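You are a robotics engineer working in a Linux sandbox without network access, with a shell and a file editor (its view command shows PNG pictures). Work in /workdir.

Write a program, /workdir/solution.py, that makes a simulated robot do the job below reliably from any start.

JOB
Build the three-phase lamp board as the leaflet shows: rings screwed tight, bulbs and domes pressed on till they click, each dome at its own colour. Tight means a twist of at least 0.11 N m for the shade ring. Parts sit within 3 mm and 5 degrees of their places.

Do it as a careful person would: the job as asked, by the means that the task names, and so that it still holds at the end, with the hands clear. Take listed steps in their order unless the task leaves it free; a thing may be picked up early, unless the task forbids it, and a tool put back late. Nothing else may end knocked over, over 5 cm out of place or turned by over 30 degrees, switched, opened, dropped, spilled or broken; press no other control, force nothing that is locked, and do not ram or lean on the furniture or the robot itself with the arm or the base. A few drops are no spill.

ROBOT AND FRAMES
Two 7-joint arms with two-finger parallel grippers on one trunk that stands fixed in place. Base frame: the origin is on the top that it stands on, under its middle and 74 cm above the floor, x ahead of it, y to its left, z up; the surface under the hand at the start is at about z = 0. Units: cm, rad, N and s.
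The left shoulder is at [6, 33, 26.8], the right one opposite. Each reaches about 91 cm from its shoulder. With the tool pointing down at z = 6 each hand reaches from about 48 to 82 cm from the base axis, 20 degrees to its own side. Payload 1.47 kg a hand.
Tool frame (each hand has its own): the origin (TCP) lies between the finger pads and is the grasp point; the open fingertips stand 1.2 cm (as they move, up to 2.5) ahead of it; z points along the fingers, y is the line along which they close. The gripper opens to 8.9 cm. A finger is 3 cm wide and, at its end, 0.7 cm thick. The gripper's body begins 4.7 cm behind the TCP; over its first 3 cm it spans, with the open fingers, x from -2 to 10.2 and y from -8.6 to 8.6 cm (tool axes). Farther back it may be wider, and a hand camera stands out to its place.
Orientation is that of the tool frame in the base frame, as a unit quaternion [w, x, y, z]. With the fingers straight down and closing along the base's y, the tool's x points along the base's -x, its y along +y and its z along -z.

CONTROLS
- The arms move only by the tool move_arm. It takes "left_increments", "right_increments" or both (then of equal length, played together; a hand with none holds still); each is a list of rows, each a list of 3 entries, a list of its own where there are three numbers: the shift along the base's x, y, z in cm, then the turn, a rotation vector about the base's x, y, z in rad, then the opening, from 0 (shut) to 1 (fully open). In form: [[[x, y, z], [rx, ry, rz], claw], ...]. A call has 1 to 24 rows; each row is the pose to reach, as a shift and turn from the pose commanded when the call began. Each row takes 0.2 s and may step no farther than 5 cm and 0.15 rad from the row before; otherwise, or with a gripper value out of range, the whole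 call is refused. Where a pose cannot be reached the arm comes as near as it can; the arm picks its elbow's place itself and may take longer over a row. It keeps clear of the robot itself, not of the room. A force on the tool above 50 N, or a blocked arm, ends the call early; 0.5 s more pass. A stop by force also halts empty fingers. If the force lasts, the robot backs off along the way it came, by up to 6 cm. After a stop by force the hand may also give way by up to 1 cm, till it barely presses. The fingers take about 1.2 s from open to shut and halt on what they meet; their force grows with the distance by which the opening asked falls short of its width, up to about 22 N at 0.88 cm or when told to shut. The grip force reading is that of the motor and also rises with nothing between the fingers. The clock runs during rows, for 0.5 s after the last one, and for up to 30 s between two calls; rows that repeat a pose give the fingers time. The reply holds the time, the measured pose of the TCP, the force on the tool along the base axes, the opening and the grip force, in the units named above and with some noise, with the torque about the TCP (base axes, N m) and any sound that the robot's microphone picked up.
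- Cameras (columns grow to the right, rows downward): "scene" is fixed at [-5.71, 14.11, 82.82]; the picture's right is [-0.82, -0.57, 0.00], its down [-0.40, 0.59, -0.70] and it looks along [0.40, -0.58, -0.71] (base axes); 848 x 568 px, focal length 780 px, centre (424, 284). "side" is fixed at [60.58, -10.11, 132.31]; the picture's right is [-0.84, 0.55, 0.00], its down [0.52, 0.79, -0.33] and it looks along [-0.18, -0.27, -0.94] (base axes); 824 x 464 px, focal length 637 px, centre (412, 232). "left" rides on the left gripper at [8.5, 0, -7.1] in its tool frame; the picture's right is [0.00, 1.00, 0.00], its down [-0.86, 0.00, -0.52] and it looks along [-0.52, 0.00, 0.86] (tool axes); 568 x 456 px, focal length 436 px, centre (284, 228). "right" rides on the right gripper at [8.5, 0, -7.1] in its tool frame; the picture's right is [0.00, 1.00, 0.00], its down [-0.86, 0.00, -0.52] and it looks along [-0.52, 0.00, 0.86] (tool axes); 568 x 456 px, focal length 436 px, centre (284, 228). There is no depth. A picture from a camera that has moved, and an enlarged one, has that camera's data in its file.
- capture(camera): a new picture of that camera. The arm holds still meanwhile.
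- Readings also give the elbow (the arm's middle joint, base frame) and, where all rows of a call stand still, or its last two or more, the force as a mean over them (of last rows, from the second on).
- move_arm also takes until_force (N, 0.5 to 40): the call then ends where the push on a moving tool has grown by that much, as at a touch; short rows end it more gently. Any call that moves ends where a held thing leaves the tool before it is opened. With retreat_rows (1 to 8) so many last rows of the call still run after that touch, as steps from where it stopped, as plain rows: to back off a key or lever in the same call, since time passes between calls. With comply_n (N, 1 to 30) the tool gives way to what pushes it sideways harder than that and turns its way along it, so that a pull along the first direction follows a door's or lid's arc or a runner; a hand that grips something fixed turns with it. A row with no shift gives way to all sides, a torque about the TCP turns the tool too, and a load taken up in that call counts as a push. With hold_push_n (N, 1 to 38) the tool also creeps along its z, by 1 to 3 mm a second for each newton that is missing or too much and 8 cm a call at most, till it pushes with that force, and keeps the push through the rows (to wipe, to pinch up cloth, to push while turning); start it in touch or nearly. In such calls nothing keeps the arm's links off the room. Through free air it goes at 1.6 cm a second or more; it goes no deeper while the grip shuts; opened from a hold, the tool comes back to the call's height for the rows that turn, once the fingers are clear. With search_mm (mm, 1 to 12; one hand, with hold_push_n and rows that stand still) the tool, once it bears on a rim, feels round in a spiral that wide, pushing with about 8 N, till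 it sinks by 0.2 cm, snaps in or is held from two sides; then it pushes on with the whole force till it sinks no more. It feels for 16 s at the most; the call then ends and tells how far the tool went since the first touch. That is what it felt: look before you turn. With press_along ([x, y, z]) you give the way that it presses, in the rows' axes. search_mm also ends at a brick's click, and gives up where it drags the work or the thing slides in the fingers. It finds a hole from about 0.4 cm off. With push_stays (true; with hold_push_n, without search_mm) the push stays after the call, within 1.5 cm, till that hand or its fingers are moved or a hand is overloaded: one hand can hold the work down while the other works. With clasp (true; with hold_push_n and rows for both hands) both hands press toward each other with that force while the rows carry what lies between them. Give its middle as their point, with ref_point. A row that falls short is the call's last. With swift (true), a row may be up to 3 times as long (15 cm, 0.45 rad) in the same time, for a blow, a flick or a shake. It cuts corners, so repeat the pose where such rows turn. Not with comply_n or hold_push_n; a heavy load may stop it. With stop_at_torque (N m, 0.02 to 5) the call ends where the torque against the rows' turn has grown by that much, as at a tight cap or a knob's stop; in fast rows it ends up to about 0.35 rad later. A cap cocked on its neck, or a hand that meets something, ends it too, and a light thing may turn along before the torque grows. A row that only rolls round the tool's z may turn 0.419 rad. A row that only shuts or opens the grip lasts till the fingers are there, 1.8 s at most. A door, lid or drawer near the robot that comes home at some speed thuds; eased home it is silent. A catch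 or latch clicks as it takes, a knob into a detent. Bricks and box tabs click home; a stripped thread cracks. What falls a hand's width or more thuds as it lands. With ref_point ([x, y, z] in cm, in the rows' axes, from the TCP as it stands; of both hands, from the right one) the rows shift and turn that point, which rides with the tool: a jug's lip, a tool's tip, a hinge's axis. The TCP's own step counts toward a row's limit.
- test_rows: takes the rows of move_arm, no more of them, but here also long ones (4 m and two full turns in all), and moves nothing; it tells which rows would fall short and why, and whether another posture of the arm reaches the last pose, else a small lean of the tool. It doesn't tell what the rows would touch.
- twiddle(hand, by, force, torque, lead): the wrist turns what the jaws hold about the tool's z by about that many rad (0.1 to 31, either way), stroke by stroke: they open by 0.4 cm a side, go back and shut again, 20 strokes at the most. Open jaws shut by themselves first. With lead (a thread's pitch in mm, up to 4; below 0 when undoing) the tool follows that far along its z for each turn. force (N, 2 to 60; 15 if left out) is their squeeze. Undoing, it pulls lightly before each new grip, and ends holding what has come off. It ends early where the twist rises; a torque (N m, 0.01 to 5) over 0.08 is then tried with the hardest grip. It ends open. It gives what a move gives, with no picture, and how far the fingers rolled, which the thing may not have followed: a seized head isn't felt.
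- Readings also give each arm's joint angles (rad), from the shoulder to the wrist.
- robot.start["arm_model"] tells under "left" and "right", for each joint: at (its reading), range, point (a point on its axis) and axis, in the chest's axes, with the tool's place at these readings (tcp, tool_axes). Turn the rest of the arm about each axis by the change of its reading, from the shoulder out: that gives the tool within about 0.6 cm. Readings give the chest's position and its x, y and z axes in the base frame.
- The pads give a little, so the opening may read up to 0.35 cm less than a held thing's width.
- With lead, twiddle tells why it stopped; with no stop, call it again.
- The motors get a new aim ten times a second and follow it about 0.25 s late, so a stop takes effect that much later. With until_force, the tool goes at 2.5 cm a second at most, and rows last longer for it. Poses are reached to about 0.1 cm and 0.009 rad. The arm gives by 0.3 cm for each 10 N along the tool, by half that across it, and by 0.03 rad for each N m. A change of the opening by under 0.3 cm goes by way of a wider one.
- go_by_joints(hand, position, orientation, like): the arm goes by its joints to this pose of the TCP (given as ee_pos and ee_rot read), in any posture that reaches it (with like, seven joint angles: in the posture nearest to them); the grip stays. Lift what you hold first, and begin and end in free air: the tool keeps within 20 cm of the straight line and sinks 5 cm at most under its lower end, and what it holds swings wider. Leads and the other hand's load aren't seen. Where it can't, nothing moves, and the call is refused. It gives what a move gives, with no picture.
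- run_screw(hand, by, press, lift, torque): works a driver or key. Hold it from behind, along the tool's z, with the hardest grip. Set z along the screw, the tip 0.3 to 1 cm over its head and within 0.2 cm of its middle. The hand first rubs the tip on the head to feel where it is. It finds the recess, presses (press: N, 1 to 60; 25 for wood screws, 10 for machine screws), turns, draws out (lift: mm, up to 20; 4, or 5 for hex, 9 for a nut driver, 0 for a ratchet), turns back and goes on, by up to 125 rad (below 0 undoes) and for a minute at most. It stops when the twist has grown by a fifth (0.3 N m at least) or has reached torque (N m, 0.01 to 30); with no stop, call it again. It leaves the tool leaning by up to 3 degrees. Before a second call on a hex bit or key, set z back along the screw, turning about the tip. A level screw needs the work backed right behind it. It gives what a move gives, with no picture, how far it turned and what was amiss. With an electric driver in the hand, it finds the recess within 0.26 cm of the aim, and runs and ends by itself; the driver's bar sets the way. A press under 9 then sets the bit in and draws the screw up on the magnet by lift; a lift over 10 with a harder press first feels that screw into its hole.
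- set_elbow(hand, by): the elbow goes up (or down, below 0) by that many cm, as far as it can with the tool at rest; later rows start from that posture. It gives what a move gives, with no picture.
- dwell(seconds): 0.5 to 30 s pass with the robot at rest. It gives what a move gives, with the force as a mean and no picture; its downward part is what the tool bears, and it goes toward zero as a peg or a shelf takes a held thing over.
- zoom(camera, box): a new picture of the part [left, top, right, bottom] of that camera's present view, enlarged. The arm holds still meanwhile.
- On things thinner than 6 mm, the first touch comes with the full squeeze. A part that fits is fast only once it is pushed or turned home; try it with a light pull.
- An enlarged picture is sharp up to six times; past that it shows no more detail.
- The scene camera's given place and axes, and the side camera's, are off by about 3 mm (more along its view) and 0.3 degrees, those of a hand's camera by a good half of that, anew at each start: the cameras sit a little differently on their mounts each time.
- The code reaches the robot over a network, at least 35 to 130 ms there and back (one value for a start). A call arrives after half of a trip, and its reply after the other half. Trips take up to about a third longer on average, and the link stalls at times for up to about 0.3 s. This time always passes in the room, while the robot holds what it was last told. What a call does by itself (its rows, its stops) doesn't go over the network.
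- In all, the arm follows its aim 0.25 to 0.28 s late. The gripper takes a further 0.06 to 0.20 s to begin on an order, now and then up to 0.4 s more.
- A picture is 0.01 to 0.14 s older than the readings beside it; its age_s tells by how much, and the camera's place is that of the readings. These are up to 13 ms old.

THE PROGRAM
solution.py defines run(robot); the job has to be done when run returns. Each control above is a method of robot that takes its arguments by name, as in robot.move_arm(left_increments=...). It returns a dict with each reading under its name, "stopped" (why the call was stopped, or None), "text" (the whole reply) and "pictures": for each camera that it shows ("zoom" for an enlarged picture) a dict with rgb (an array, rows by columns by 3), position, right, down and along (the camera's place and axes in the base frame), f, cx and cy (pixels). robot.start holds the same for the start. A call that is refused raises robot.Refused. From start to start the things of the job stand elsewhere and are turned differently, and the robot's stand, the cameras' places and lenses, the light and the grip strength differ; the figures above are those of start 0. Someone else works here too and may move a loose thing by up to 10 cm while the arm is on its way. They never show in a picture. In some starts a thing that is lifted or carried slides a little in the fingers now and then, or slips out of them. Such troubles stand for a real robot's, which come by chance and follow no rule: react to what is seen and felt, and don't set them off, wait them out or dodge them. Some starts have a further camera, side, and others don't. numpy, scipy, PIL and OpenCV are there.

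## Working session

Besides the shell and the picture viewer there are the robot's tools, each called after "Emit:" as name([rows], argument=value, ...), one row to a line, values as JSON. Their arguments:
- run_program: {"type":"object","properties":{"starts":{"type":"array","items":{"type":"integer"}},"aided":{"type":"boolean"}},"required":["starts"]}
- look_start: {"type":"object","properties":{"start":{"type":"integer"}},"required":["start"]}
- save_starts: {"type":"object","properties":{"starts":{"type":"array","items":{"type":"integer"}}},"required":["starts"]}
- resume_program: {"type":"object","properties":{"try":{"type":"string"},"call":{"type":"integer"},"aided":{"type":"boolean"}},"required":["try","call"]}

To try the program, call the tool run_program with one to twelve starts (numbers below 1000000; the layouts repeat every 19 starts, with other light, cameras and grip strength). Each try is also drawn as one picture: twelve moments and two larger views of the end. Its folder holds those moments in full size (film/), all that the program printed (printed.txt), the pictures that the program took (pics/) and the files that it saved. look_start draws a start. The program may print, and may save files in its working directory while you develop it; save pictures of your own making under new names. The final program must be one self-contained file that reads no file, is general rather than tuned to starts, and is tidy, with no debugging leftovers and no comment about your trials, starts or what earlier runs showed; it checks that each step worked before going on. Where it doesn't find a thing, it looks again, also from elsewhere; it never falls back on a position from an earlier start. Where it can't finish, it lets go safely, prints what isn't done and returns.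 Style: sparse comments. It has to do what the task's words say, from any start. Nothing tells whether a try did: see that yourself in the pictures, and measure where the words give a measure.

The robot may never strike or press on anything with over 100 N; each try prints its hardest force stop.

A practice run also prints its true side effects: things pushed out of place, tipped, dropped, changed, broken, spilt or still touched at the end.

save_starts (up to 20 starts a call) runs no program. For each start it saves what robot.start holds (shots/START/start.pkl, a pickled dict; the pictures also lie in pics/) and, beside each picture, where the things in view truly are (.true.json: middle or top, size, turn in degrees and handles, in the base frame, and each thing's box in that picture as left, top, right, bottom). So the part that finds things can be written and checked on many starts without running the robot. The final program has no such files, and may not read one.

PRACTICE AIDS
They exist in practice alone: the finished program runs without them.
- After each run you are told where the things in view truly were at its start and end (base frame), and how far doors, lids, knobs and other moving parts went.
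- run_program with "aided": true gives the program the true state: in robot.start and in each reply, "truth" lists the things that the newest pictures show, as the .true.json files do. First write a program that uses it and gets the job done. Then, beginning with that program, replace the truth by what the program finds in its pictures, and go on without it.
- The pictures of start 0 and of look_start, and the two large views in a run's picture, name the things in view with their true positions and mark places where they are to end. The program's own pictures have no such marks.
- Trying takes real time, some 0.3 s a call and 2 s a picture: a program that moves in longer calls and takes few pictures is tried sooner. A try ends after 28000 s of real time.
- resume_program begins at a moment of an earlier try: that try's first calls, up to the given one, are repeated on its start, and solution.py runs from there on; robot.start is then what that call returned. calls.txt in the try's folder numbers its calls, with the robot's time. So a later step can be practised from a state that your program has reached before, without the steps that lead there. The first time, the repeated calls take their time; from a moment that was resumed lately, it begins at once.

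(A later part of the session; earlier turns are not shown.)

View /workdir/shots/0/pics/000_scene.png

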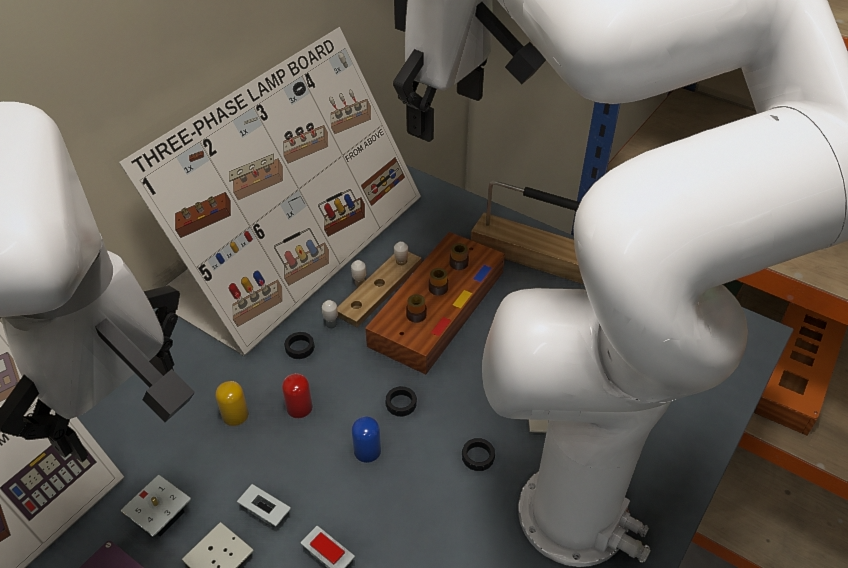

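```bash
cd /workdir; mkdir -p v; cat > mont.py <<'E'
import sys, cv2, numpy as np
def mont(files, out, cols=2, scale=1.0, labels=None):
    ims=[cv2.imread(f) if isinstance(f,str) else f for f in files]
    ims=[cv2.resize(i,None,fx=scale,fy=scale,interpolation=cv2.INTER_AREA if scale<1 else cv2.INTER_CUBIC) for i in ims]
    H=max(i.shape[0] for i in ims); W=max(i.shape[1] for i in ims)
    rows=(len(ims)+cols-1)//cols
    M=np.zeros((rows*H,cols*W,3),np.uint8)
    for k,i in enumerate(ims):
        r,c=divmod(k,cols); M[r*H:r*H+i.shape[0],c*W:c*W+i.shape[1]]=i
        l=labels[k] if labels else (files[k][-34:] if isinstance(files[k],str) else str(k))
        cv2.putText(M,l,(c*W+4,r*H+14),0,0.45,(0,255,0),1)
    cv2.imwrite(out,M)
if __name__=='__main__':
    mont(sys.argv[4:],sys.argv[1],int(sys.argv[2]),float(sys.argv[3]))
E
python3 mont.py v/a.png 2 1 shots/{1,2,3,4,5,6}/pics/000_scene.png
python3 mont.py v/b.png 2 1 shots/{7,8,9,10,11,12}/pics/000_scene.png
python3 mont.py v/c.png 2 1 shots/{13,14,15,16,17,18}/pics/000_scene.png
python3 - <<'E'
import json,glob,pickle
for s in range(19):
    T={}
    for f in glob.glob(f'shots/{s}/pics/*.true.json'):
        for t in json.load(open(f))['things']:
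            T[(t['name'],tuple(t['centre']))]=t
    st=pickle.load(open(f'shots/{s}/start.pkl','rb'))
    print('==',s,list(st['pictures']),st['left_ee_pos'],st['right_ee_pos'],st['right_ee_rot'],st['chest position'], st['arm_model']['right']['point'][0])
    for k in sorted(T):
        t=T[k]
        if any(w in k[0] for w in ('lamp','ring','bulb','bow','front')): print('  ',k[0],t['centre'],t['size'],t['yaw'],t['tilt'],t['foot_top_z'])
    print('   other:',sorted(set(k[0] for k in T if not any(w in k[0] for w in ('lamp','ring','bulb','bow','front')))))
E
```

```text
== 0 ['scene', 'right', 'left', 'side'] [38.94, -4.0, 28.29] [34.95, -48.53, 36.15] [0.0, -0.001, 1.0, 0.0] [0.02, 0.0, 26.8] [6.0, -33.0, 0.0]
   blue lamp dome [30.8, -26.3, 2.9] [3.4, 3.4, 5.7] -155.0 0 [0.0, 5.7]
   front plate [19.2, -50.3, 1.4] [22.4, 5.6, 0.4] -57.0 0 [1.2, 1.6]
   guard bow [29.4, -69.1, 6.6] [20.2, 1.4, 12.3] 9.0 0 [0.4, 12.7]
   lamp board [37.3, -51.3, 3.5] [23.0, 9.6, 7.0] -86.0 0 [0.0, 7.0]
   push-in bulb [46.5, -55.0, 2.7] [2.1, 2.1, 4.6] -90.0 0 [0.4, 5.1]
   push-in bulb [47.8, -39.8, 2.3] [2.1, 2.1, 4.6] -165.0 0 [0.0, 4.7]
   push-in bulb [49.5, -48.5, 2.3] [2.1, 2.1, 4.6] -37.0 0 [0.0, 4.7]
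   red lamp dome [42.1, -26.4, 2.9] [3.4, 3.4, 5.7] 138.0 0 [0.0, 5.7]
   shade ring [19.1, -33.3, 0.6] [4.0, 4.0, 1.2] -42.0 0 [0.0, 1.2]
   shade ring [31.6, -34.4, 0.6] [4.0, 4.0, 1.2] -69.0 0 [0.0, 1.2]
   shade ring [48.7, -34.0, 0.6] [4.0, 4.0, 1.2] 85.0 0 [0.0, 1.2]
   yellow lamp dome [48.0, -20.8, 2.9] [3.4, 3.4, 5.7] 88.0 0 [0.0, 5.7]
   other: ['clip-in socket', 'fan regulator', 'fuse holder']
== 1 ['scene', 'right', 'left', 'side'] [44.47, 12.89, 28.48] [38.14, -26.2, 35.71] [0.0, 0.0, 1.0, 0.0] [-0.01, 0.0, 26.8] [6.0, -33.0, 0.0]
   blue lamp dome [16.2, 11.9, 2.9] [3.4, 3.4, 5.7] 15.0 0 [0.0, 5.7]
   front plate [15.4, -16.6, 1.4] [22.4, 5.6, 0.4] -102.0 0 [1.2, 1.6]
   guard bow [29.1, -34.7, 6.6] [20.2, 1.4, 12.3] -1.0 0 [0.4, 12.7]
   lamp board [30.1, -17.3, 3.5] [23.0, 9.6, 7.0] -92.0 0 [0.0, 7.0]
   lamp board leaflet [58.4, -14.5, 13.3] [42.0, 19.3, 26.5] -90.0 0 [0.0, 26.5]
   push-in bulb [38.6, -12.2, 2.3] [2.1, 2.1, 4.6] 81.0 0 [0.0, 4.7]
   push-in bulb [43.6, -25.8, 2.3] [2.1, 2.1, 4.6] -126.0 0 [0.0, 4.7]
   push-in bulb [45.6, -16.0, 2.3] [2.1, 2.1, 4.6] 150.0 0 [0.0, 4.7]
   red lamp dome [41.4, 16.5, 2.9] [3.4, 3.4, 5.7] -79.0 0 [0.0, 5.7]
   shade ring [17.5, 0.8, 0.6] [4.0, 4.0, 1.2] 20.0 0 [0.0, 1.2]
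   shade ring [31.8, 6.5, 0.6] [4.0, 4.0, 1.2] -27.0 0 [0.0, 1.2]
   shade ring [39.7, -1.2, 0.6] [4.0, 4.0, 1.2] 74.0 0 [0.0, 1.2]
   yellow lamp dome [44.0, 10.5, 2.9] [3.4, 3.4, 5.7] 69.0 0 [0.0, 5.7]
   other: ['clip-in socket', 'fan regulator', 'fuse holder']
== 2 ['scene', 'right', 'left', 'side'] [46.22, -2.11, 26.68] [34.79, -30.53, 35.3] [0.0, 0.0, 1.0, 0.0] [0.01, -0.0, 26.8] [6.0, -33.0, 0.0]
   blue lamp dome [34.5, 6.1, 2.9] [3.4, 3.4, 5.7] -28.0 0 [0.0, 5.7]
   bulb block [45.2, -20.7, 0.7] [16.0, 4.0, 1.4] -85.0 0 [0.0, 1.4]
   front plate [19.2, -20.0, 1.4] [22.4, 5.6, 0.4] -94.0 0 [1.2, 1.6]
   guard bow [38.7, -38.4, 6.6] [20.2, 1.4, 12.3] -15.0 0 [0.4, 12.7]
   lamp board [35.6, -19.0, 3.5] [23.0, 9.6, 7.0] -92.0 0 [0.0, 7.0]
   lamp board leaflet [63.4, -19.5, 13.3] [42.0, 19.3, 26.5] -90.0 0 [0.0, 26.5]
   push-in bulb [45.2, -20.7, 2.7] [2.1, 2.1, 4.6] -85.0 0 [0.4, 5.1]
   push-in bulb [45.3, -11.8, 2.3] [2.1, 2.1, 4.6] -51.0 0 [0.0, 4.7]
   push-in bulb [50.5, -26.6, 2.3] [2.1, 2.1, 4.6] 155.0 0 [0.0, 4.7]
   red lamp dome [29.0, -2.1, 2.9] [3.4, 3.4, 5.7] -112.0 0 [0.0, 5.7]
   shade ring [10.7, -4.8, 0.6] [4.0, 4.0, 1.2] -112.0 0 [0.0, 1.2]
   shade ring [26.6, -10.5, 0.6] [4.0, 4.0, 1.2] -91.0 0 [0.0, 1.2]
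   shade ring [38.5, -3.1, 0.6] [4.0, 4.0, 1.2] -118.0 0 [0.0, 1.2]
   yellow lamp dome [43.5, 6.8, 2.9] [3.4, 3.4, 5.7] -89.0 0 [0.0, 5.7]
   other: ['fuse holder', 'guard stand']
== 3 ['scene', 'right', 'left', 'side'] [52.65, 8.98, 36.04] [44.42, -36.12, 27.54] [0.0, 0.0, 1.0, 0.0] [-0.0, 0.02, 26.79] [6.0, -33.0, 0.0]
   blue lamp dome [22.3, 5.1, 2.9] [3.4, 3.4, 5.7] -99.0 0 [0.0, 5.7]
   bulb block [45.6, -17.3, 0.7] [16.0, 4.0, 1.4] -85.0 0 [0.0, 1.4]
   front plate [19.7, -18.5, 1.4] [22.4, 5.6, 0.4] -87.0 0 [1.2, 1.6]
   guard bow [34.2, -40.5, 6.6] [20.2, 1.4, 12.3] -10.0 0 [0.4, 12.7]
   lamp board [35.1, -22.0, 3.5] [23.0, 9.6, 7.0] -94.0 0 [0.0, 7.0]
   lamp board leaflet [63.4, -19.5, 13.3] [42.0, 19.3, 26.5] -90.0 0 [0.0, 26.5]
   push-in bulb [43.2, -22.2, 2.3] [2.1, 2.1, 4.6] 180.0 0 [0.0, 4.7]
   push-in bulb [50.5, -18.1, 2.3] [2.1, 2.1, 4.6] -95.0 0 [0.0, 4.7]
   push-in bulb [50.7, -12.7, 2.3] [2.1, 2.1, 4.6] -117.0 0 [0.0, 4.7]
   red lamp dome [40.2, 8.6, 2.9] [3.4, 3.4, 5.7] 128.0 0 [0.0, 5.7]
   shade ring [12.5, -7.6, 0.6] [4.0, 4.0, 1.2] -9.0 0 [0.0, 1.2]
   shade ring [28.1, -1.8, 0.6] [4.0, 4.0, 1.2] 53.0 0 [0.0, 1.2]
   shade ring [46.1, 1.2, 0.6] [4.0, 4.0, 1.2] -117.0 0 [0.0, 1.2]
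   yellow lamp dome [55.0, 8.1, 2.9] [3.4, 3.4, 5.7] -153.0 0 [0.0, 5.7]
   other: ['fan regulator', 'guard stand']
== 4 ['scene', 'right', 'left', 'side'] [52.45, -1.76, 26.27] [36.23, -51.83, 36.12] [0.0, -0.001, 1.0, 0.0] [-0.01, -0.0, 26.8] [6.0, -33.0, 0.0]
   blue lamp dome [27.6, -8.8, 2.9] [3.4, 3.4, 5.7] 159.0 0 [0.0, 5.7]
   front plate [19.2, -29.7, 1.4] [22.4, 5.6, 0.4] -91.0 0 [1.2, 1.6]
   guard bow [24.0, -48.3, 6.6] [20.2, 1.4, 12.3] -13.0 0 [0.4, 12.7]
   lamp board [35.9, -29.0, 3.5] [23.0, 9.6, 7.0] -82.0 0 [0.0, 7.0]
   lamp board leaflet [63.4, -29.5, 13.3] [42.0, 19.3, 26.5] -90.0 0 [0.0, 26.5]
   push-in bulb [45.6, -46.8, 2.3] [2.1, 2.1, 4.6] 62.0 0 [0.0, 4.7]
   push-in bulb [50.6, -31.6, 2.3] [2.1, 2.1, 4.6] 140.0 0 [0.0, 4.7]
   push-in bulb [50.9, -23.2, 2.3] [2.1, 2.1, 4.6] -18.0 0 [0.0, 4.7]
   red lamp dome [34.7, -3.3, 2.9] [3.4, 3.4, 5.7] 178.0 0 [0.0, 5.7]
   shade ring [14.9, -12.0, 0.6] [4.0, 4.0, 1.2] 102.0 0 [0.0, 1.2]
   shade ring [38.9, -11.2, 0.6] [4.0, 4.0, 1.2] -113.0 0 [0.0, 1.2]
   shade ring [46.8, -13.0, 0.6] [4.0, 4.0, 1.2] -156.0 0 [0.0, 1.2]
   yellow lamp dome [48.7, -4.2, 2.9] [3.4, 3.4, 5.7] 128.0 0 [0.0, 5.7]
   other: ['clip-in socket', 'fan regulator', 'fuse holder']
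== 5 ['scene', 'right', 'left', 'side'] [45.57, 8.07, 26.29] [41.16, -21.17, 28.54] [0.0, 0.0, 1.0, 0.0] [-0.0, -0.0, 26.8] [6.0, -33.0, 0.0]
   blue lamp dome [31.6, 11.9, 2.9] [3.4, 3.4, 5.7] -77.0 0 [0.0, 5.7]
   bulb block [45.1, -19.0, 0.7] [16.0, 4.0, 1.4] -97.0 0 [0.0, 1.4]
   front plate [21.1, -12.5, 1.4] [22.4, 5.6, 0.4] -87.0 0 [1.2, 1.6]
   guard bow [33.6, -36.7, 6.6] [20.2, 1.4, 12.3] 1.0 0 [0.4, 12.7]
   lamp board [34.4, -16.3, 3.5] [23.0, 9.6, 7.0] -93.0 0 [0.0, 7.0]
   lamp board leaflet [63.4, -14.5, 13.3] [42.0, 19.3, 26.5] -90.0 0 [0.0, 26.5]
   push-in bulb [44.4, -24.5, 2.7] [2.1, 2.1, 4.6] -97.0 0 [0.4, 5.1]
   push-in bulb [45.1, -19.0, 2.7] [2.1, 2.1, 4.6] -97.0 0 [0.4, 5.1]
   push-in bulb [46.2, -4.8, 2.3] [2.1, 2.1, 4.6] 34.0 0 [0.0, 4.7]
   red lamp dome [43.2, 12.7, 2.9] [3.4, 3.4, 5.7] 86.0 0 [0.0, 5.7]
   shade ring [22.8, 5.6, 0.6] [4.0, 4.0, 1.2] -119.0 0 [0.0, 1.2]
   shade ring [33.7, 1.1, 0.6] [4.0, 4.0, 1.2] -11.0 0 [0.0, 1.2]
   shade ring [47.0, 2.2, 0.6] [4.0, 4.0, 1.2] 135.0 0 [0.0, 1.2]
   yellow lamp dome [53.1, 17.3, 2.9] [3.4, 3.4, 5.7] -92.0 0 [0.0, 5.7]
   other: ['fuse holder', 'guard stand']
== 6 ['scene', 'right', 'left', 'side'] [43.77, 14.99, 26.71] [38.98, -24.93, 30.88] [0.0, 0.0, 1.0, 0.0] [0.01, -0.01, 26.81] [6.0, -33.0, 0.0]
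   blue lamp dome [8.1, 15.3, 2.9] [3.4, 3.4, 5.7] -104.0 0 [0.0, 5.7]
   front plate [15.9, -14.1, 1.4] [22.4, 5.6, 0.4] -107.0 0 [1.2, 1.6]
   guard bow [34.8, -36.5, 6.6] [20.2, 1.4, 12.3] 3.0 0 [0.4, 12.7]
   lamp board [32.3, -16.8, 3.5] [23.0, 9.6, 7.0] -91.0 0 [0.0, 7.0]
   lamp board leaflet [58.4, -13.6, 13.3] [42.0, 19.3, 26.5] -91.0 0 [0.0, 26.5]
   push-in bulb [41.1, -18.3, 2.7] [2.1, 2.1, 4.6] -89.0 0 [0.4, 5.1]
   push-in bulb [44.1, -6.8, 2.3] [2.1, 2.1, 4.6] -32.0 0 [0.0, 4.7]
   push-in bulb [44.9, -13.6, 2.3] [2.1, 2.1, 4.6] 150.0 0 [0.0, 4.7]
   red lamp dome [23.0, 10.1, 2.9] [3.4, 3.4, 5.7] -92.0 0 [0.0, 5.7]
   shade ring [12.8, 6.0, 0.6] [4.0, 4.0, 1.2] -120.0 0 [0.0, 1.2]
   shade ring [31.8, 5.2, 0.6] [4.0, 4.0, 1.2] 38.0 0 [0.0, 1.2]
   shade ring [43.5, 2.8, 0.6] [4.0, 4.0, 1.2] -68.0 0 [0.0, 1.2]
   yellow lamp dome [33.9, 12.1, 2.9] [3.4, 3.4, 5.7] -4.0 0 [0.0, 5.7]
   other: ['fan regulator', 'fuse holder', 'guard stand']
== 7 ['scene', 'right', 'left', 'side'] [39.04, 3.05, 32.68] [41.54, -41.35, 33.61] [0.0, 0.0, 1.0, 0.0] [0.01, 0.01, 26.79] [6.0, -33.0, 0.0]
   blue lamp dome [9.7, -1.3, 2.9] [3.4, 3.4, 5.7] -100.0 0 [0.0, 5.7]
   front plate [24.4, -18.1, 1.4] [22.4, 5.6, 0.4] -88.0 0 [1.2, 1.6]
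   guard bow [36.9, -40.6, 6.6] [20.2, 1.4, 12.3] 8.0 0 [0.4, 12.7]
   lamp board [35.4, -19.2, 3.5] [23.0, 9.6, 7.0] -89.0 0 [0.0, 7.0]
   push-in bulb [43.5, -14.6, 2.3] [2.1, 2.1, 4.6] 172.0 0 [0.0, 4.7]
   push-in bulb [44.3, -32.4, 2.3] [2.1, 2.1, 4.6] 1.0 0 [0.0, 4.7]
   push-in bulb [44.8, -9.3, 2.3] [2.1, 2.1, 4.6] -34.0 0 [0.0, 4.7]
   red lamp dome [33.4, 11.2, 2.9] [3.4, 3.4, 5.7] 39.0 0 [0.0, 5.7]
   shade ring [16.3, -9.3, 0.6] [4.0, 4.0, 1.2] 131.0 0 [0.0, 1.2]
   shade ring [21.1, 2.0, 0.6] [4.0, 4.0, 1.2] -9.0 0 [0.0, 1.2]
   shade ring [34.0, 3.8, 0.6] [4.0, 4.0, 1.2] -122.0 0 [0.0, 1.2]
   yellow lamp dome [47.2, -1.8, 2.9] [3.4, 3.4, 5.7] -38.0 0 [0.0, 5.7]
   other: ['fan regulator', 'fuse holder', 'guard stand', 'neon indicator']
== 8 ['scene', 'right', 'left', 'side'] [39.05, 2.97, 29.81] [35.79, -29.34, 33.42] [0.0, 0.0, 1.0, 0.0] [-0.0, -0.0, 26.8] [6.0, -33.0, 0.0]
   blue lamp dome [13.1, 5.6, 2.9] [3.4, 3.4, 5.7] -107.0 0 [0.0, 5.7]
   bulb block [45.6, -15.7, 0.7] [16.0, 4.0, 1.4] -84.0 0 [0.0, 1.4]
   front plate [20.7, -18.5, 1.4] [22.4, 5.6, 0.4] -82.0 0 [1.2, 1.6]
   guard bow [32.7, -38.6, 6.6] [20.2, 1.4, 12.3] -3.0 0 [0.4, 12.7]
   lamp board [34.6, -21.2, 3.5] [23.0, 9.6, 7.0] -93.0 0 [0.0, 7.0]
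   push-in bulb [43.1, -21.2, 2.3] [2.1, 2.1, 4.6] -68.0 0 [0.0, 4.7]
   push-in bulb [46.6, -28.8, 2.3] [2.1, 2.1, 4.6] -32.0 0 [0.0, 4.7]
   push-in bulb [51.0, -16.7, 2.3] [2.1, 2.1, 4.6] 12.0 0 [0.0, 4.7]
   red lamp dome [35.0, 9.8, 2.9] [3.4, 3.4, 5.7] 34.0 0 [0.0, 5.7]
   shade ring [23.1, 1.8, 0.6] [4.0, 4.0, 1.2] -177.0 0 [0.0, 1.2]
   shade ring [37.6, -2.5, 0.6] [4.0, 4.0, 1.2] 170.0 0 [0.0, 1.2]
   shade ring [47.7, -0.9, 0.6] [4.0, 4.0, 1.2] 2.0 0 [0.0, 1.2]
   yellow lamp dome [45.0, 9.7, 2.9] [3.4, 3.4, 5.7] 37.0 0 [0.0, 5.7]
   other: ['fuse holder', 'guard stand', 'neon indicator']
== 9 ['scene', 'right', 'left', 'side'] [38.88, 4.56, 32.08] [35.87, -29.23, 33.02] [0.0, 0.0, 1.0, 0.0] [-0.0, 0.02, 26.8] [6.0, -33.0, 0.0]
   blue lamp dome [17.8, -9.1, 2.9] [3.4, 3.4, 5.7] 63.0 0 [0.0, 5.7]
   front plate [20.7, -28.7, 1.4] [22.4, 5.6, 0.4] -75.0 0 [1.2, 1.6]
   guard bow [38.7, -45.0, 6.6] [20.2, 1.4, 12.3] 0.0 0 [0.4, 12.7]
   lamp board [34.6, -23.3, 3.5] [23.0, 9.6, 7.0] -88.0 0 [0.0, 7.0]
   push-in bulb [41.0, -39.3, 2.3] [2.1, 2.1, 4.6] -113.0 0 [0.0, 4.7]
   push-in bulb [43.2, -18.4, 2.3] [2.1, 2.1, 4.6] -98.0 0 [0.0, 4.7]
   push-in bulb [44.4, -23.2, 2.3] [2.1, 2.1, 4.6] -153.0 0 [0.0, 4.7]
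   red lamp dome [35.1, -1.3, 2.9] [3.4, 3.4, 5.7] 83.0 0 [0.0, 5.7]
   shade ring [24.0, -7.9, 0.6] [4.0, 4.0, 1.2] -96.0 0 [0.0, 1.2]
   shade ring [34.6, -7.1, 0.6] [4.0, 4.0, 1.2] -95.0 0 [0.0, 1.2]
   shade ring [48.7, -6.3, 0.6] [4.0, 4.0, 1.2] -59.0 0 [0.0, 1.2]
   yellow lamp dome [34.2, 6.0, 2.9] [3.4, 3.4, 5.7] 126.0 0 [0.0, 5.7]
   other: ['clip-in socket', 'fan regulator', 'fuse holder', 'neon indicator']
== 10 ['scene', 'right', 'left', 'side'] [38.79, 5.36, 30.6] [34.75, -30.58, 33.59] [0.0, 0.0, 1.0, 0.0] [-0.0, 0.01, 26.81] [6.0, -33.0, 0.0]
   blue lamp dome [29.5, 5.3, 2.9] [3.4, 3.4, 5.7] 18.0 0 [0.0, 5.7]
   front plate [23.7, -18.8, 1.4] [22.4, 5.6, 0.4] -94.0 0 [1.2, 1.6]
   guard bow [25.9, -38.1, 6.6] [20.2, 1.4, 12.3] -16.0 0 [0.4, 12.7]
   lamp board [35.7, -18.7, 3.5] [23.0, 9.6, 7.0] -98.0 0 [0.0, 7.0]
   push-in bulb [49.4, -25.4, 2.3] [2.1, 2.1, 4.6] -66.0 0 [0.0, 4.7]
   push-in bulb [49.5, -11.3, 2.3] [2.1, 2.1, 4.6] -74.0 0 [0.0, 4.7]
   push-in bulb [50.1, -19.3, 2.3] [2.1, 2.1, 4.6] -7.0 0 [0.0, 4.7]
   red lamp dome [25.2, 11.3, 2.9] [3.4, 3.4, 5.7] 150.0 0 [0.0, 5.7]
   shade ring [22.2, 0.9, 0.6] [4.0, 4.0, 1.2] -81.0 0 [0.0, 1.2]
   shade ring [31.0, -2.9, 0.6] [4.0, 4.0, 1.2] -91.0 0 [0.0, 1.2]
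   shade ring [46.4, -3.3, 0.6] [4.0, 4.0, 1.2] 148.0 0 [0.0, 1.2]
   yellow lamp dome [45.7, 8.5, 2.9] [3.4, 3.4, 5.7] 55.0 0 [0.0, 5.7]
   other: ['fan regulator', 'fuse holder', 'guard stand', 'neon indicator']
== 11 ['scene', 'right', 'left', 'side'] [45.79, 6.62, 25.37] [36.94, -27.88, 34.81] [0.0, 0.0, 1.0, 0.0] [-0.01, -0.01, 26.8] [6.0, -33.0, 0.0]
   blue lamp dome [9.2, -1.0, 2.9] [3.4, 3.4, 5.7] 41.0 0 [0.0, 5.7]
   front plate [20.6, -15.5, 1.4] [22.4, 5.6, 0.4] -95.0 0 [1.2, 1.6]
   guard bow [30.9, -38.1, 6.6] [20.2, 1.4, 12.3] -2.0 0 [0.4, 12.7]
   lamp board [31.4, -19.5, 3.5] [23.0, 9.6, 7.0] -90.0 0 [0.0, 7.0]
   lamp board leaflet [57.2, -15.0, 13.3] [42.0, 19.3, 26.5] -90.0 0 [0.0, 26.5]
   push-in bulb [29.4, -4.8, 2.3] [2.1, 2.1, 4.6] -156.0 0 [0.0, 4.7]
   push-in bulb [41.0, -28.8, 2.3] [2.1, 2.1, 4.6] 8.0 0 [0.0, 4.7]
   push-in bulb [42.8, -17.7, 2.7] [2.1, 2.1, 4.6] -92.0 0 [0.4, 5.1]
   red lamp dome [26.5, 6.1, 2.9] [3.4, 3.4, 5.7] 120.0 0 [0.0, 5.7]
   shade ring [18.1, 1.6, 0.6] [4.0, 4.0, 1.2] -165.0 0 [0.0, 1.2]
   shade ring [36.4, 1.4, 0.6] [4.0, 4.0, 1.2] -163.0 0 [0.0, 1.2]
   shade ring [42.9, -2.3, 0.6] [4.0, 4.0, 1.2] -10.0 0 [0.0, 1.2]
   yellow lamp dome [48.2, 11.2, 2.9] [3.4, 3.4, 5.7] 82.0 0 [0.0, 5.7]
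   other: ['clip-in socket', 'fan regulator', 'fuse holder']
== 12 ['scene', 'right', 'left', 'side'] [44.44, 12.9, 26.09] [33.28, -20.63, 35.43] [0.0, 0.0, 1.0, 0.0] [-0.01, -0.0, 26.8] [6.0, -33.0, 0.0]
   blue lamp dome [32.1, 7.7, 2.9] [3.4, 3.4, 5.7] 55.0 0 [0.0, 5.7]
   front plate [20.8, -16.8, 1.4] [22.4, 5.6, 0.4] -105.0 0 [1.2, 1.6]
   guard bow [35.7, -37.5, 6.6] [20.2, 1.4, 12.3] -7.0 0 [0.4, 12.7]
   lamp board [34.6, -18.4, 3.5] [23.0, 9.6, 7.0] -88.0 0 [0.0, 7.0]
   push-in bulb [44.1, -27.7, 2.3] [2.1, 2.1, 4.6] 111.0 0 [0.0, 4.7]
   push-in bulb [44.7, -5.4, 2.3] [2.1, 2.1, 4.6] 64.0 0 [0.0, 4.7]
   push-in bulb [48.7, -29.6, 2.3] [2.1, 2.1, 4.6] -29.0 0 [0.0, 4.7]
   red lamp dome [47.9, 2.7, 2.9] [3.4, 3.4, 5.7] 81.0 0 [0.0, 5.7]
   shade ring [22.3, 2.9, 0.6] [4.0, 4.0, 1.2] 116.0 0 [0.0, 1.2]
   shade ring [30.4, -0.6, 0.6] [4.0, 4.0, 1.2] 87.0 0 [0.0, 1.2]
   shade ring [41.2, 0.1, 0.6] [4.0, 4.0, 1.2] -90.0 0 [0.0, 1.2]
   yellow lamp dome [47.4, 12.7, 2.9] [3.4, 3.4, 5.7] 136.0 0 [0.0, 5.7]
   other: ['clip-in socket', 'fan regulator', 'fuse holder', 'neon indicator']
== 13 ['scene', 'right', 'left', 'side'] [44.73, 11.91, 25.98] [39.67, -23.79, 30.93] [0.0, 0.0, 1.0, 0.0] [-0.01, 0.01, 26.79] [6.0, -33.0, 0.0]
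   blue lamp dome [10.7, 9.7, 2.9] [3.4, 3.4, 5.7] 49.0 0 [0.0, 5.7]
   bulb block [41.5, -14.5, 0.7] [16.0, 4.0, 1.4] -90.0 0 [0.0, 1.4]
   front plate [15.1, -16.0, 1.4] [22.4, 5.6, 0.4] -125.0 0 [1.2, 1.6]
   guard bow [28.9, -33.7, 6.6] [20.2, 1.4, 12.3] 6.0 0 [0.4, 12.7]
   lamp board [31.7, -14.3, 3.5] [23.0, 9.6, 7.0] -98.0 0 [0.0, 7.0]
   lamp board leaflet [57.9, -14.2, 13.3] [42.0, 19.3, 26.5] -90.0 0 [0.0, 26.5]
   push-in bulb [42.4, -25.2, 2.3] [2.1, 2.1, 4.6] 83.0 0 [0.0, 4.7]
   push-in bulb [42.6, 0.2, 2.3] [2.1, 2.1, 4.6] 100.0 0 [0.0, 4.7]
   push-in bulb [45.0, -12.4, 2.3] [2.1, 2.1, 4.6] 5.0 0 [0.0, 4.7]
   red lamp dome [27.1, 10.0, 2.9] [3.4, 3.4, 5.7] 92.0 0 [0.0, 5.7]
   shade ring [11.1, 2.6, 0.6] [4.0, 4.0, 1.2] -28.0 0 [0.0, 1.2]
   shade ring [25.2, 4.0, 0.6] [4.0, 4.0, 1.2] 94.0 0 [0.0, 1.2]
   shade ring [34.6, 2.9, 0.6] [4.0, 4.0, 1.2] -17.0 0 [0.0, 1.2]
   yellow lamp dome [40.4, 11.2, 2.9] [3.4, 3.4, 5.7] 13.0 0 [0.0, 5.7]
   other: ['fan regulator', 'fuse holder']
== 14 ['scene', 'right', 'left', 'side'] [38.21, 8.48, 35.12] [40.37, -22.65, 30.05] [0.0, 0.0, 1.0, 0.0] [-0.01, -0.01, 26.8] [6.0, -33.0, 0.0]
   blue lamp dome [23.9, 15.7, 2.9] [3.4, 3.4, 5.7] 23.0 0 [0.0, 5.7]
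   bulb block [41.5, -14.5, 0.7] [16.0, 4.0, 1.4] -90.0 0 [0.0, 1.4]
   front plate [14.5, -15.4, 1.4] [22.4, 5.6, 0.4] -104.0 0 [1.2, 1.6]
   guard bow [28.9, -34.3, 6.6] [20.2, 1.4, 12.3] -14.0 0 [0.4, 12.7]
   lamp board [29.9, -12.3, 3.5] [23.0, 9.6, 7.0] -85.0 0 [0.0, 7.0]
   lamp board leaflet [58.4, -14.5, 13.3] [42.0, 19.3, 26.5] -91.0 0 [0.0, 26.5]
   push-in bulb [41.5, -9.0, 2.7] [2.1, 2.1, 4.6] -90.0 0 [0.4, 5.1]
   push-in bulb [44.3, -26.7, 2.3] [2.1, 2.1, 4.6] -55.0 0 [0.0, 4.7]
   push-in bulb [45.2, -20.0, 2.3] [2.1, 2.1, 4.6] 174.0 0 [0.0, 4.7]
   red lamp dome [35.2, 7.7, 2.9] [3.4, 3.4, 5.7] -119.0 0 [0.0, 5.7]
   shade ring [19.2, 6.3, 0.6] [4.0, 4.0, 1.2] 45.0 0 [0.0, 1.2]
   shade ring [28.3, 6.3, 0.6] [4.0, 4.0, 1.2] 93.0 0 [0.0, 1.2]
   shade ring [43.8, -1.0, 0.6] [4.0, 4.0, 1.2] 115.0 0 [0.0, 1.2]
   yellow lamp dome [43.8, 11.3, 2.9] [3.4, 3.4, 5.7] -130.0 0 [0.0, 5.7]
   other: ['fuse holder', 'guard stand']
== 15 ['scene', 'right', 'left', 'side'] [38.46, -7.35, 31.51] [35.59, -51.01, 32.93] [0.0, 0.0, 1.0, 0.0] [0.01, -0.01, 26.81] [6.0, -33.0, 0.0]
   blue lamp dome [26.4, 0.7, 2.9] [3.4, 3.4, 5.7] 99.0 0 [0.0, 5.7]
   front plate [19.4, -31.3, 1.4] [22.4, 5.6, 0.4] -78.0 0 [1.2, 1.6]
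   guard bow [24.6, -49.1, 6.6] [20.2, 1.4, 12.3] -2.0 0 [0.4, 12.7]
   lamp board [34.7, -30.6, 3.5] [23.0, 9.6, 7.0] -90.0 0 [0.0, 7.0]
   lamp board leaflet [62.0, -26.0, 13.3] [42.0, 19.3, 26.5] -91.0 0 [0.0, 26.5]
   push-in bulb [42.8, -40.5, 2.3] [2.1, 2.1, 4.6] 58.0 0 [0.0, 4.7]
   push-in bulb [43.3, -15.1, 2.3] [2.1, 2.1, 4.6] 67.0 0 [0.0, 4.7]
   push-in bulb [48.1, -35.1, 2.7] [2.1, 2.1, 4.6] -92.0 0 [0.4, 5.1]
   red lamp dome [35.1, -1.8, 2.9] [3.4, 3.4, 5.7] -125.0 0 [0.0, 5.7]
   shade ring [7.0, -17.3, 0.6] [4.0, 4.0, 1.2] 92.0 0 [0.0, 1.2]
   shade ring [23.5, -9.8, 0.6] [4.0, 4.0, 1.2] -86.0 0 [0.0, 1.2]
   shade ring [36.5, -12.3, 0.6] [4.0, 4.0, 1.2] 71.0 0 [0.0, 1.2]
   yellow lamp dome [44.2, 2.0, 2.9] [3.4, 3.4, 5.7] -81.0 0 [0.0, 5.7]
   other: ['fuse holder', 'guard stand', 'neon indicator']
== 16 ['scene', 'right', 'left', 'side'] [44.78, 11.6, 26.34] [38.95, -24.95, 28.83] [0.0, 0.0, 1.0, 0.0] [-0.01, -0.0, 26.8] [6.0, -33.0, 0.0]
   blue lamp dome [9.0, 8.9, 2.9] [3.4, 3.4, 5.7] -144.0 0 [0.0, 5.7]
   bulb block [40.1, -15.7, 0.7] [16.0, 4.0, 1.4] -83.0 0 [0.0, 1.4]
   front plate [19.8, -12.8, 1.4] [22.4, 5.6, 0.4] -90.0 0 [1.2, 1.6]
   guard bow [28.0, -31.9, 6.6] [20.2, 1.4, 12.3] -11.0 0 [0.4, 12.7]
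   lamp board [30.3, -12.1, 3.5] [23.0, 9.6, 7.0] -92.0 0 [0.0, 7.0]
   lamp board leaflet [56.3, -6.9, 13.3] [42.0, 19.3, 26.5] -88.0 0 [0.0, 26.5]
   push-in bulb [40.1, -15.7, 2.7] [2.1, 2.1, 4.6] -83.0 0 [0.4, 5.1]
   push-in bulb [40.7, -3.1, 2.3] [2.1, 2.1, 4.6] 15.0 0 [0.0, 4.7]
   push-in bulb [40.8, -21.2, 2.7] [2.1, 2.1, 4.6] -83.0 0 [0.4, 5.1]
   red lamp dome [31.1, 14.9, 2.9] [3.4, 3.4, 5.7] -175.0 0 [0.0, 5.7]
   shade ring [4.7, -10.9, 0.6] [4.0, 4.0, 1.2] -120.0 0 [0.0, 1.2]
   shade ring [28.0, 4.7, 0.6] [4.0, 4.0, 1.2] -29.0 0 [0.0, 1.2]
   shade ring [39.8, 2.9, 0.6] [4.0, 4.0, 1.2] 159.0 0 [0.0, 1.2]
   yellow lamp dome [38.5, 13.9, 2.9] [3.4, 3.4, 5.7] 28.0 0 [0.0, 5.7]
   other: ['fan regulator', 'guard stand']
== 17 ['scene', 'right', 'left', 'side'] [38.89, 4.57, 30.34] [43.93, -35.76, 27.95] [0.0, 0.0, 1.0, 0.0] [0.0, 0.01, 26.79] [6.0, -33.0, 0.0]
   blue lamp dome [23.6, -4.0, 2.9] [3.4, 3.4, 5.7] 56.0 0 [0.0, 5.7]
   bulb block [46.5, -19.5, 0.7] [16.0, 4.0, 1.4] -90.0 0 [0.0, 1.4]
   front plate [23.2, -22.5, 1.4] [22.4, 5.6, 0.4] -92.0 0 [1.2, 1.6]
   guard bow [29.7, -40.8, 6.6] [20.2, 1.4, 12.3] 5.0 0 [0.4, 12.7]
   lamp board [34.7, -21.6, 3.5] [23.0, 9.6, 7.0] -89.0 0 [0.0, 7.0]
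   lamp board leaflet [63.5, -18.5, 13.3] [42.0, 19.3, 26.5] -89.0 0 [0.0, 26.5]
   push-in bulb [37.0, -6.2, 2.3] [2.1, 2.1, 4.6] 178.0 0 [0.0, 4.7]
   push-in bulb [42.2, -7.0, 2.3] [2.1, 2.1, 4.6] 101.0 0 [0.0, 4.7]
   push-in bulb [47.0, -32.4, 2.3] [2.1, 2.1, 4.6] 53.0 0 [0.0, 4.7]
   red lamp dome [33.1, 4.8, 2.9] [3.4, 3.4, 5.7] -97.0 0 [0.0, 5.7]
   shade ring [16.6, -3.3, 0.6] [4.0, 4.0, 1.2] 106.0 0 [0.0, 1.2]
   shade ring [31.2, -1.9, 0.6] [4.0, 4.0, 1.2] 57.0 0 [0.0, 1.2]
   shade ring [39.3, 2.6, 0.6] [4.0, 4.0, 1.2] -161.0 0 [0.0, 1.2]
   yellow lamp dome [51.2, 7.1, 2.9] [3.4, 3.4, 5.7] 74.0 0 [0.0, 5.7]
   other: ['fuse holder', 'guard stand']
== 18 ['scene', 'right', 'left', 'side'] [45.38, 9.07, 27.74] [43.72, -32.78, 26.19] [0.0, 0.0, 1.0, 0.0] [-0.02, 0.0, 26.78] [6.0, -33.0, 0.0]
   blue lamp dome [13.2, 8.6, 2.9] [3.4, 3.4, 5.7] -64.0 0 [0.0, 5.7]
   bulb block [48.5, -22.0, 0.7] [16.0, 4.0, 1.4] -88.0 0 [0.0, 1.4]
   front plate [20.4, -18.9, 1.4] [22.4, 5.6, 0.4] -101.0 0 [1.2, 1.6]
   guard bow [30.1, -38.0, 6.6] [20.2, 1.4, 12.3] -9.0 0 [0.4, 12.7]
   lamp board [36.8, -19.6, 3.5] [23.0, 9.6, 7.0] -95.0 0 [0.0, 7.0]
   lamp board leaflet [62.6, -21.1, 13.3] [42.0, 19.3, 26.5] -90.0 0 [0.0, 26.5]
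   push-in bulb [40.1, -3.2, 2.3] [2.1, 2.1, 4.6] 106.0 0 [0.0, 4.7]
   push-in bulb [48.5, -22.0, 2.7] [2.1, 2.1, 4.6] -88.0 0 [0.4, 5.1]
   push-in bulb [48.6, -27.5, 2.7] [2.1, 2.1, 4.6] -88.0 0 [0.4, 5.1]
   red lamp dome [36.1, 4.5, 2.9] [3.4, 3.4, 5.7] 146.0 0 [0.0, 5.7]
   shade ring [21.8, 6.1, 0.6] [4.0, 4.0, 1.2] -146.0 0 [0.0, 1.2]
   shade ring [28.8, 0.3, 0.6] [4.0, 4.0, 1.2] -74.0 0 [0.0, 1.2]
   shade ring [48.9, -7.4, 0.6] [4.0, 4.0, 1.2] -79.0 0 [0.0, 1.2]
   yellow lamp dome [47.7, 2.8, 2.9] [3.4, 3.4, 5.7] -176.0 0 [0.0, 5.7]
   other: ['fuse holder', 'guard stand']
```

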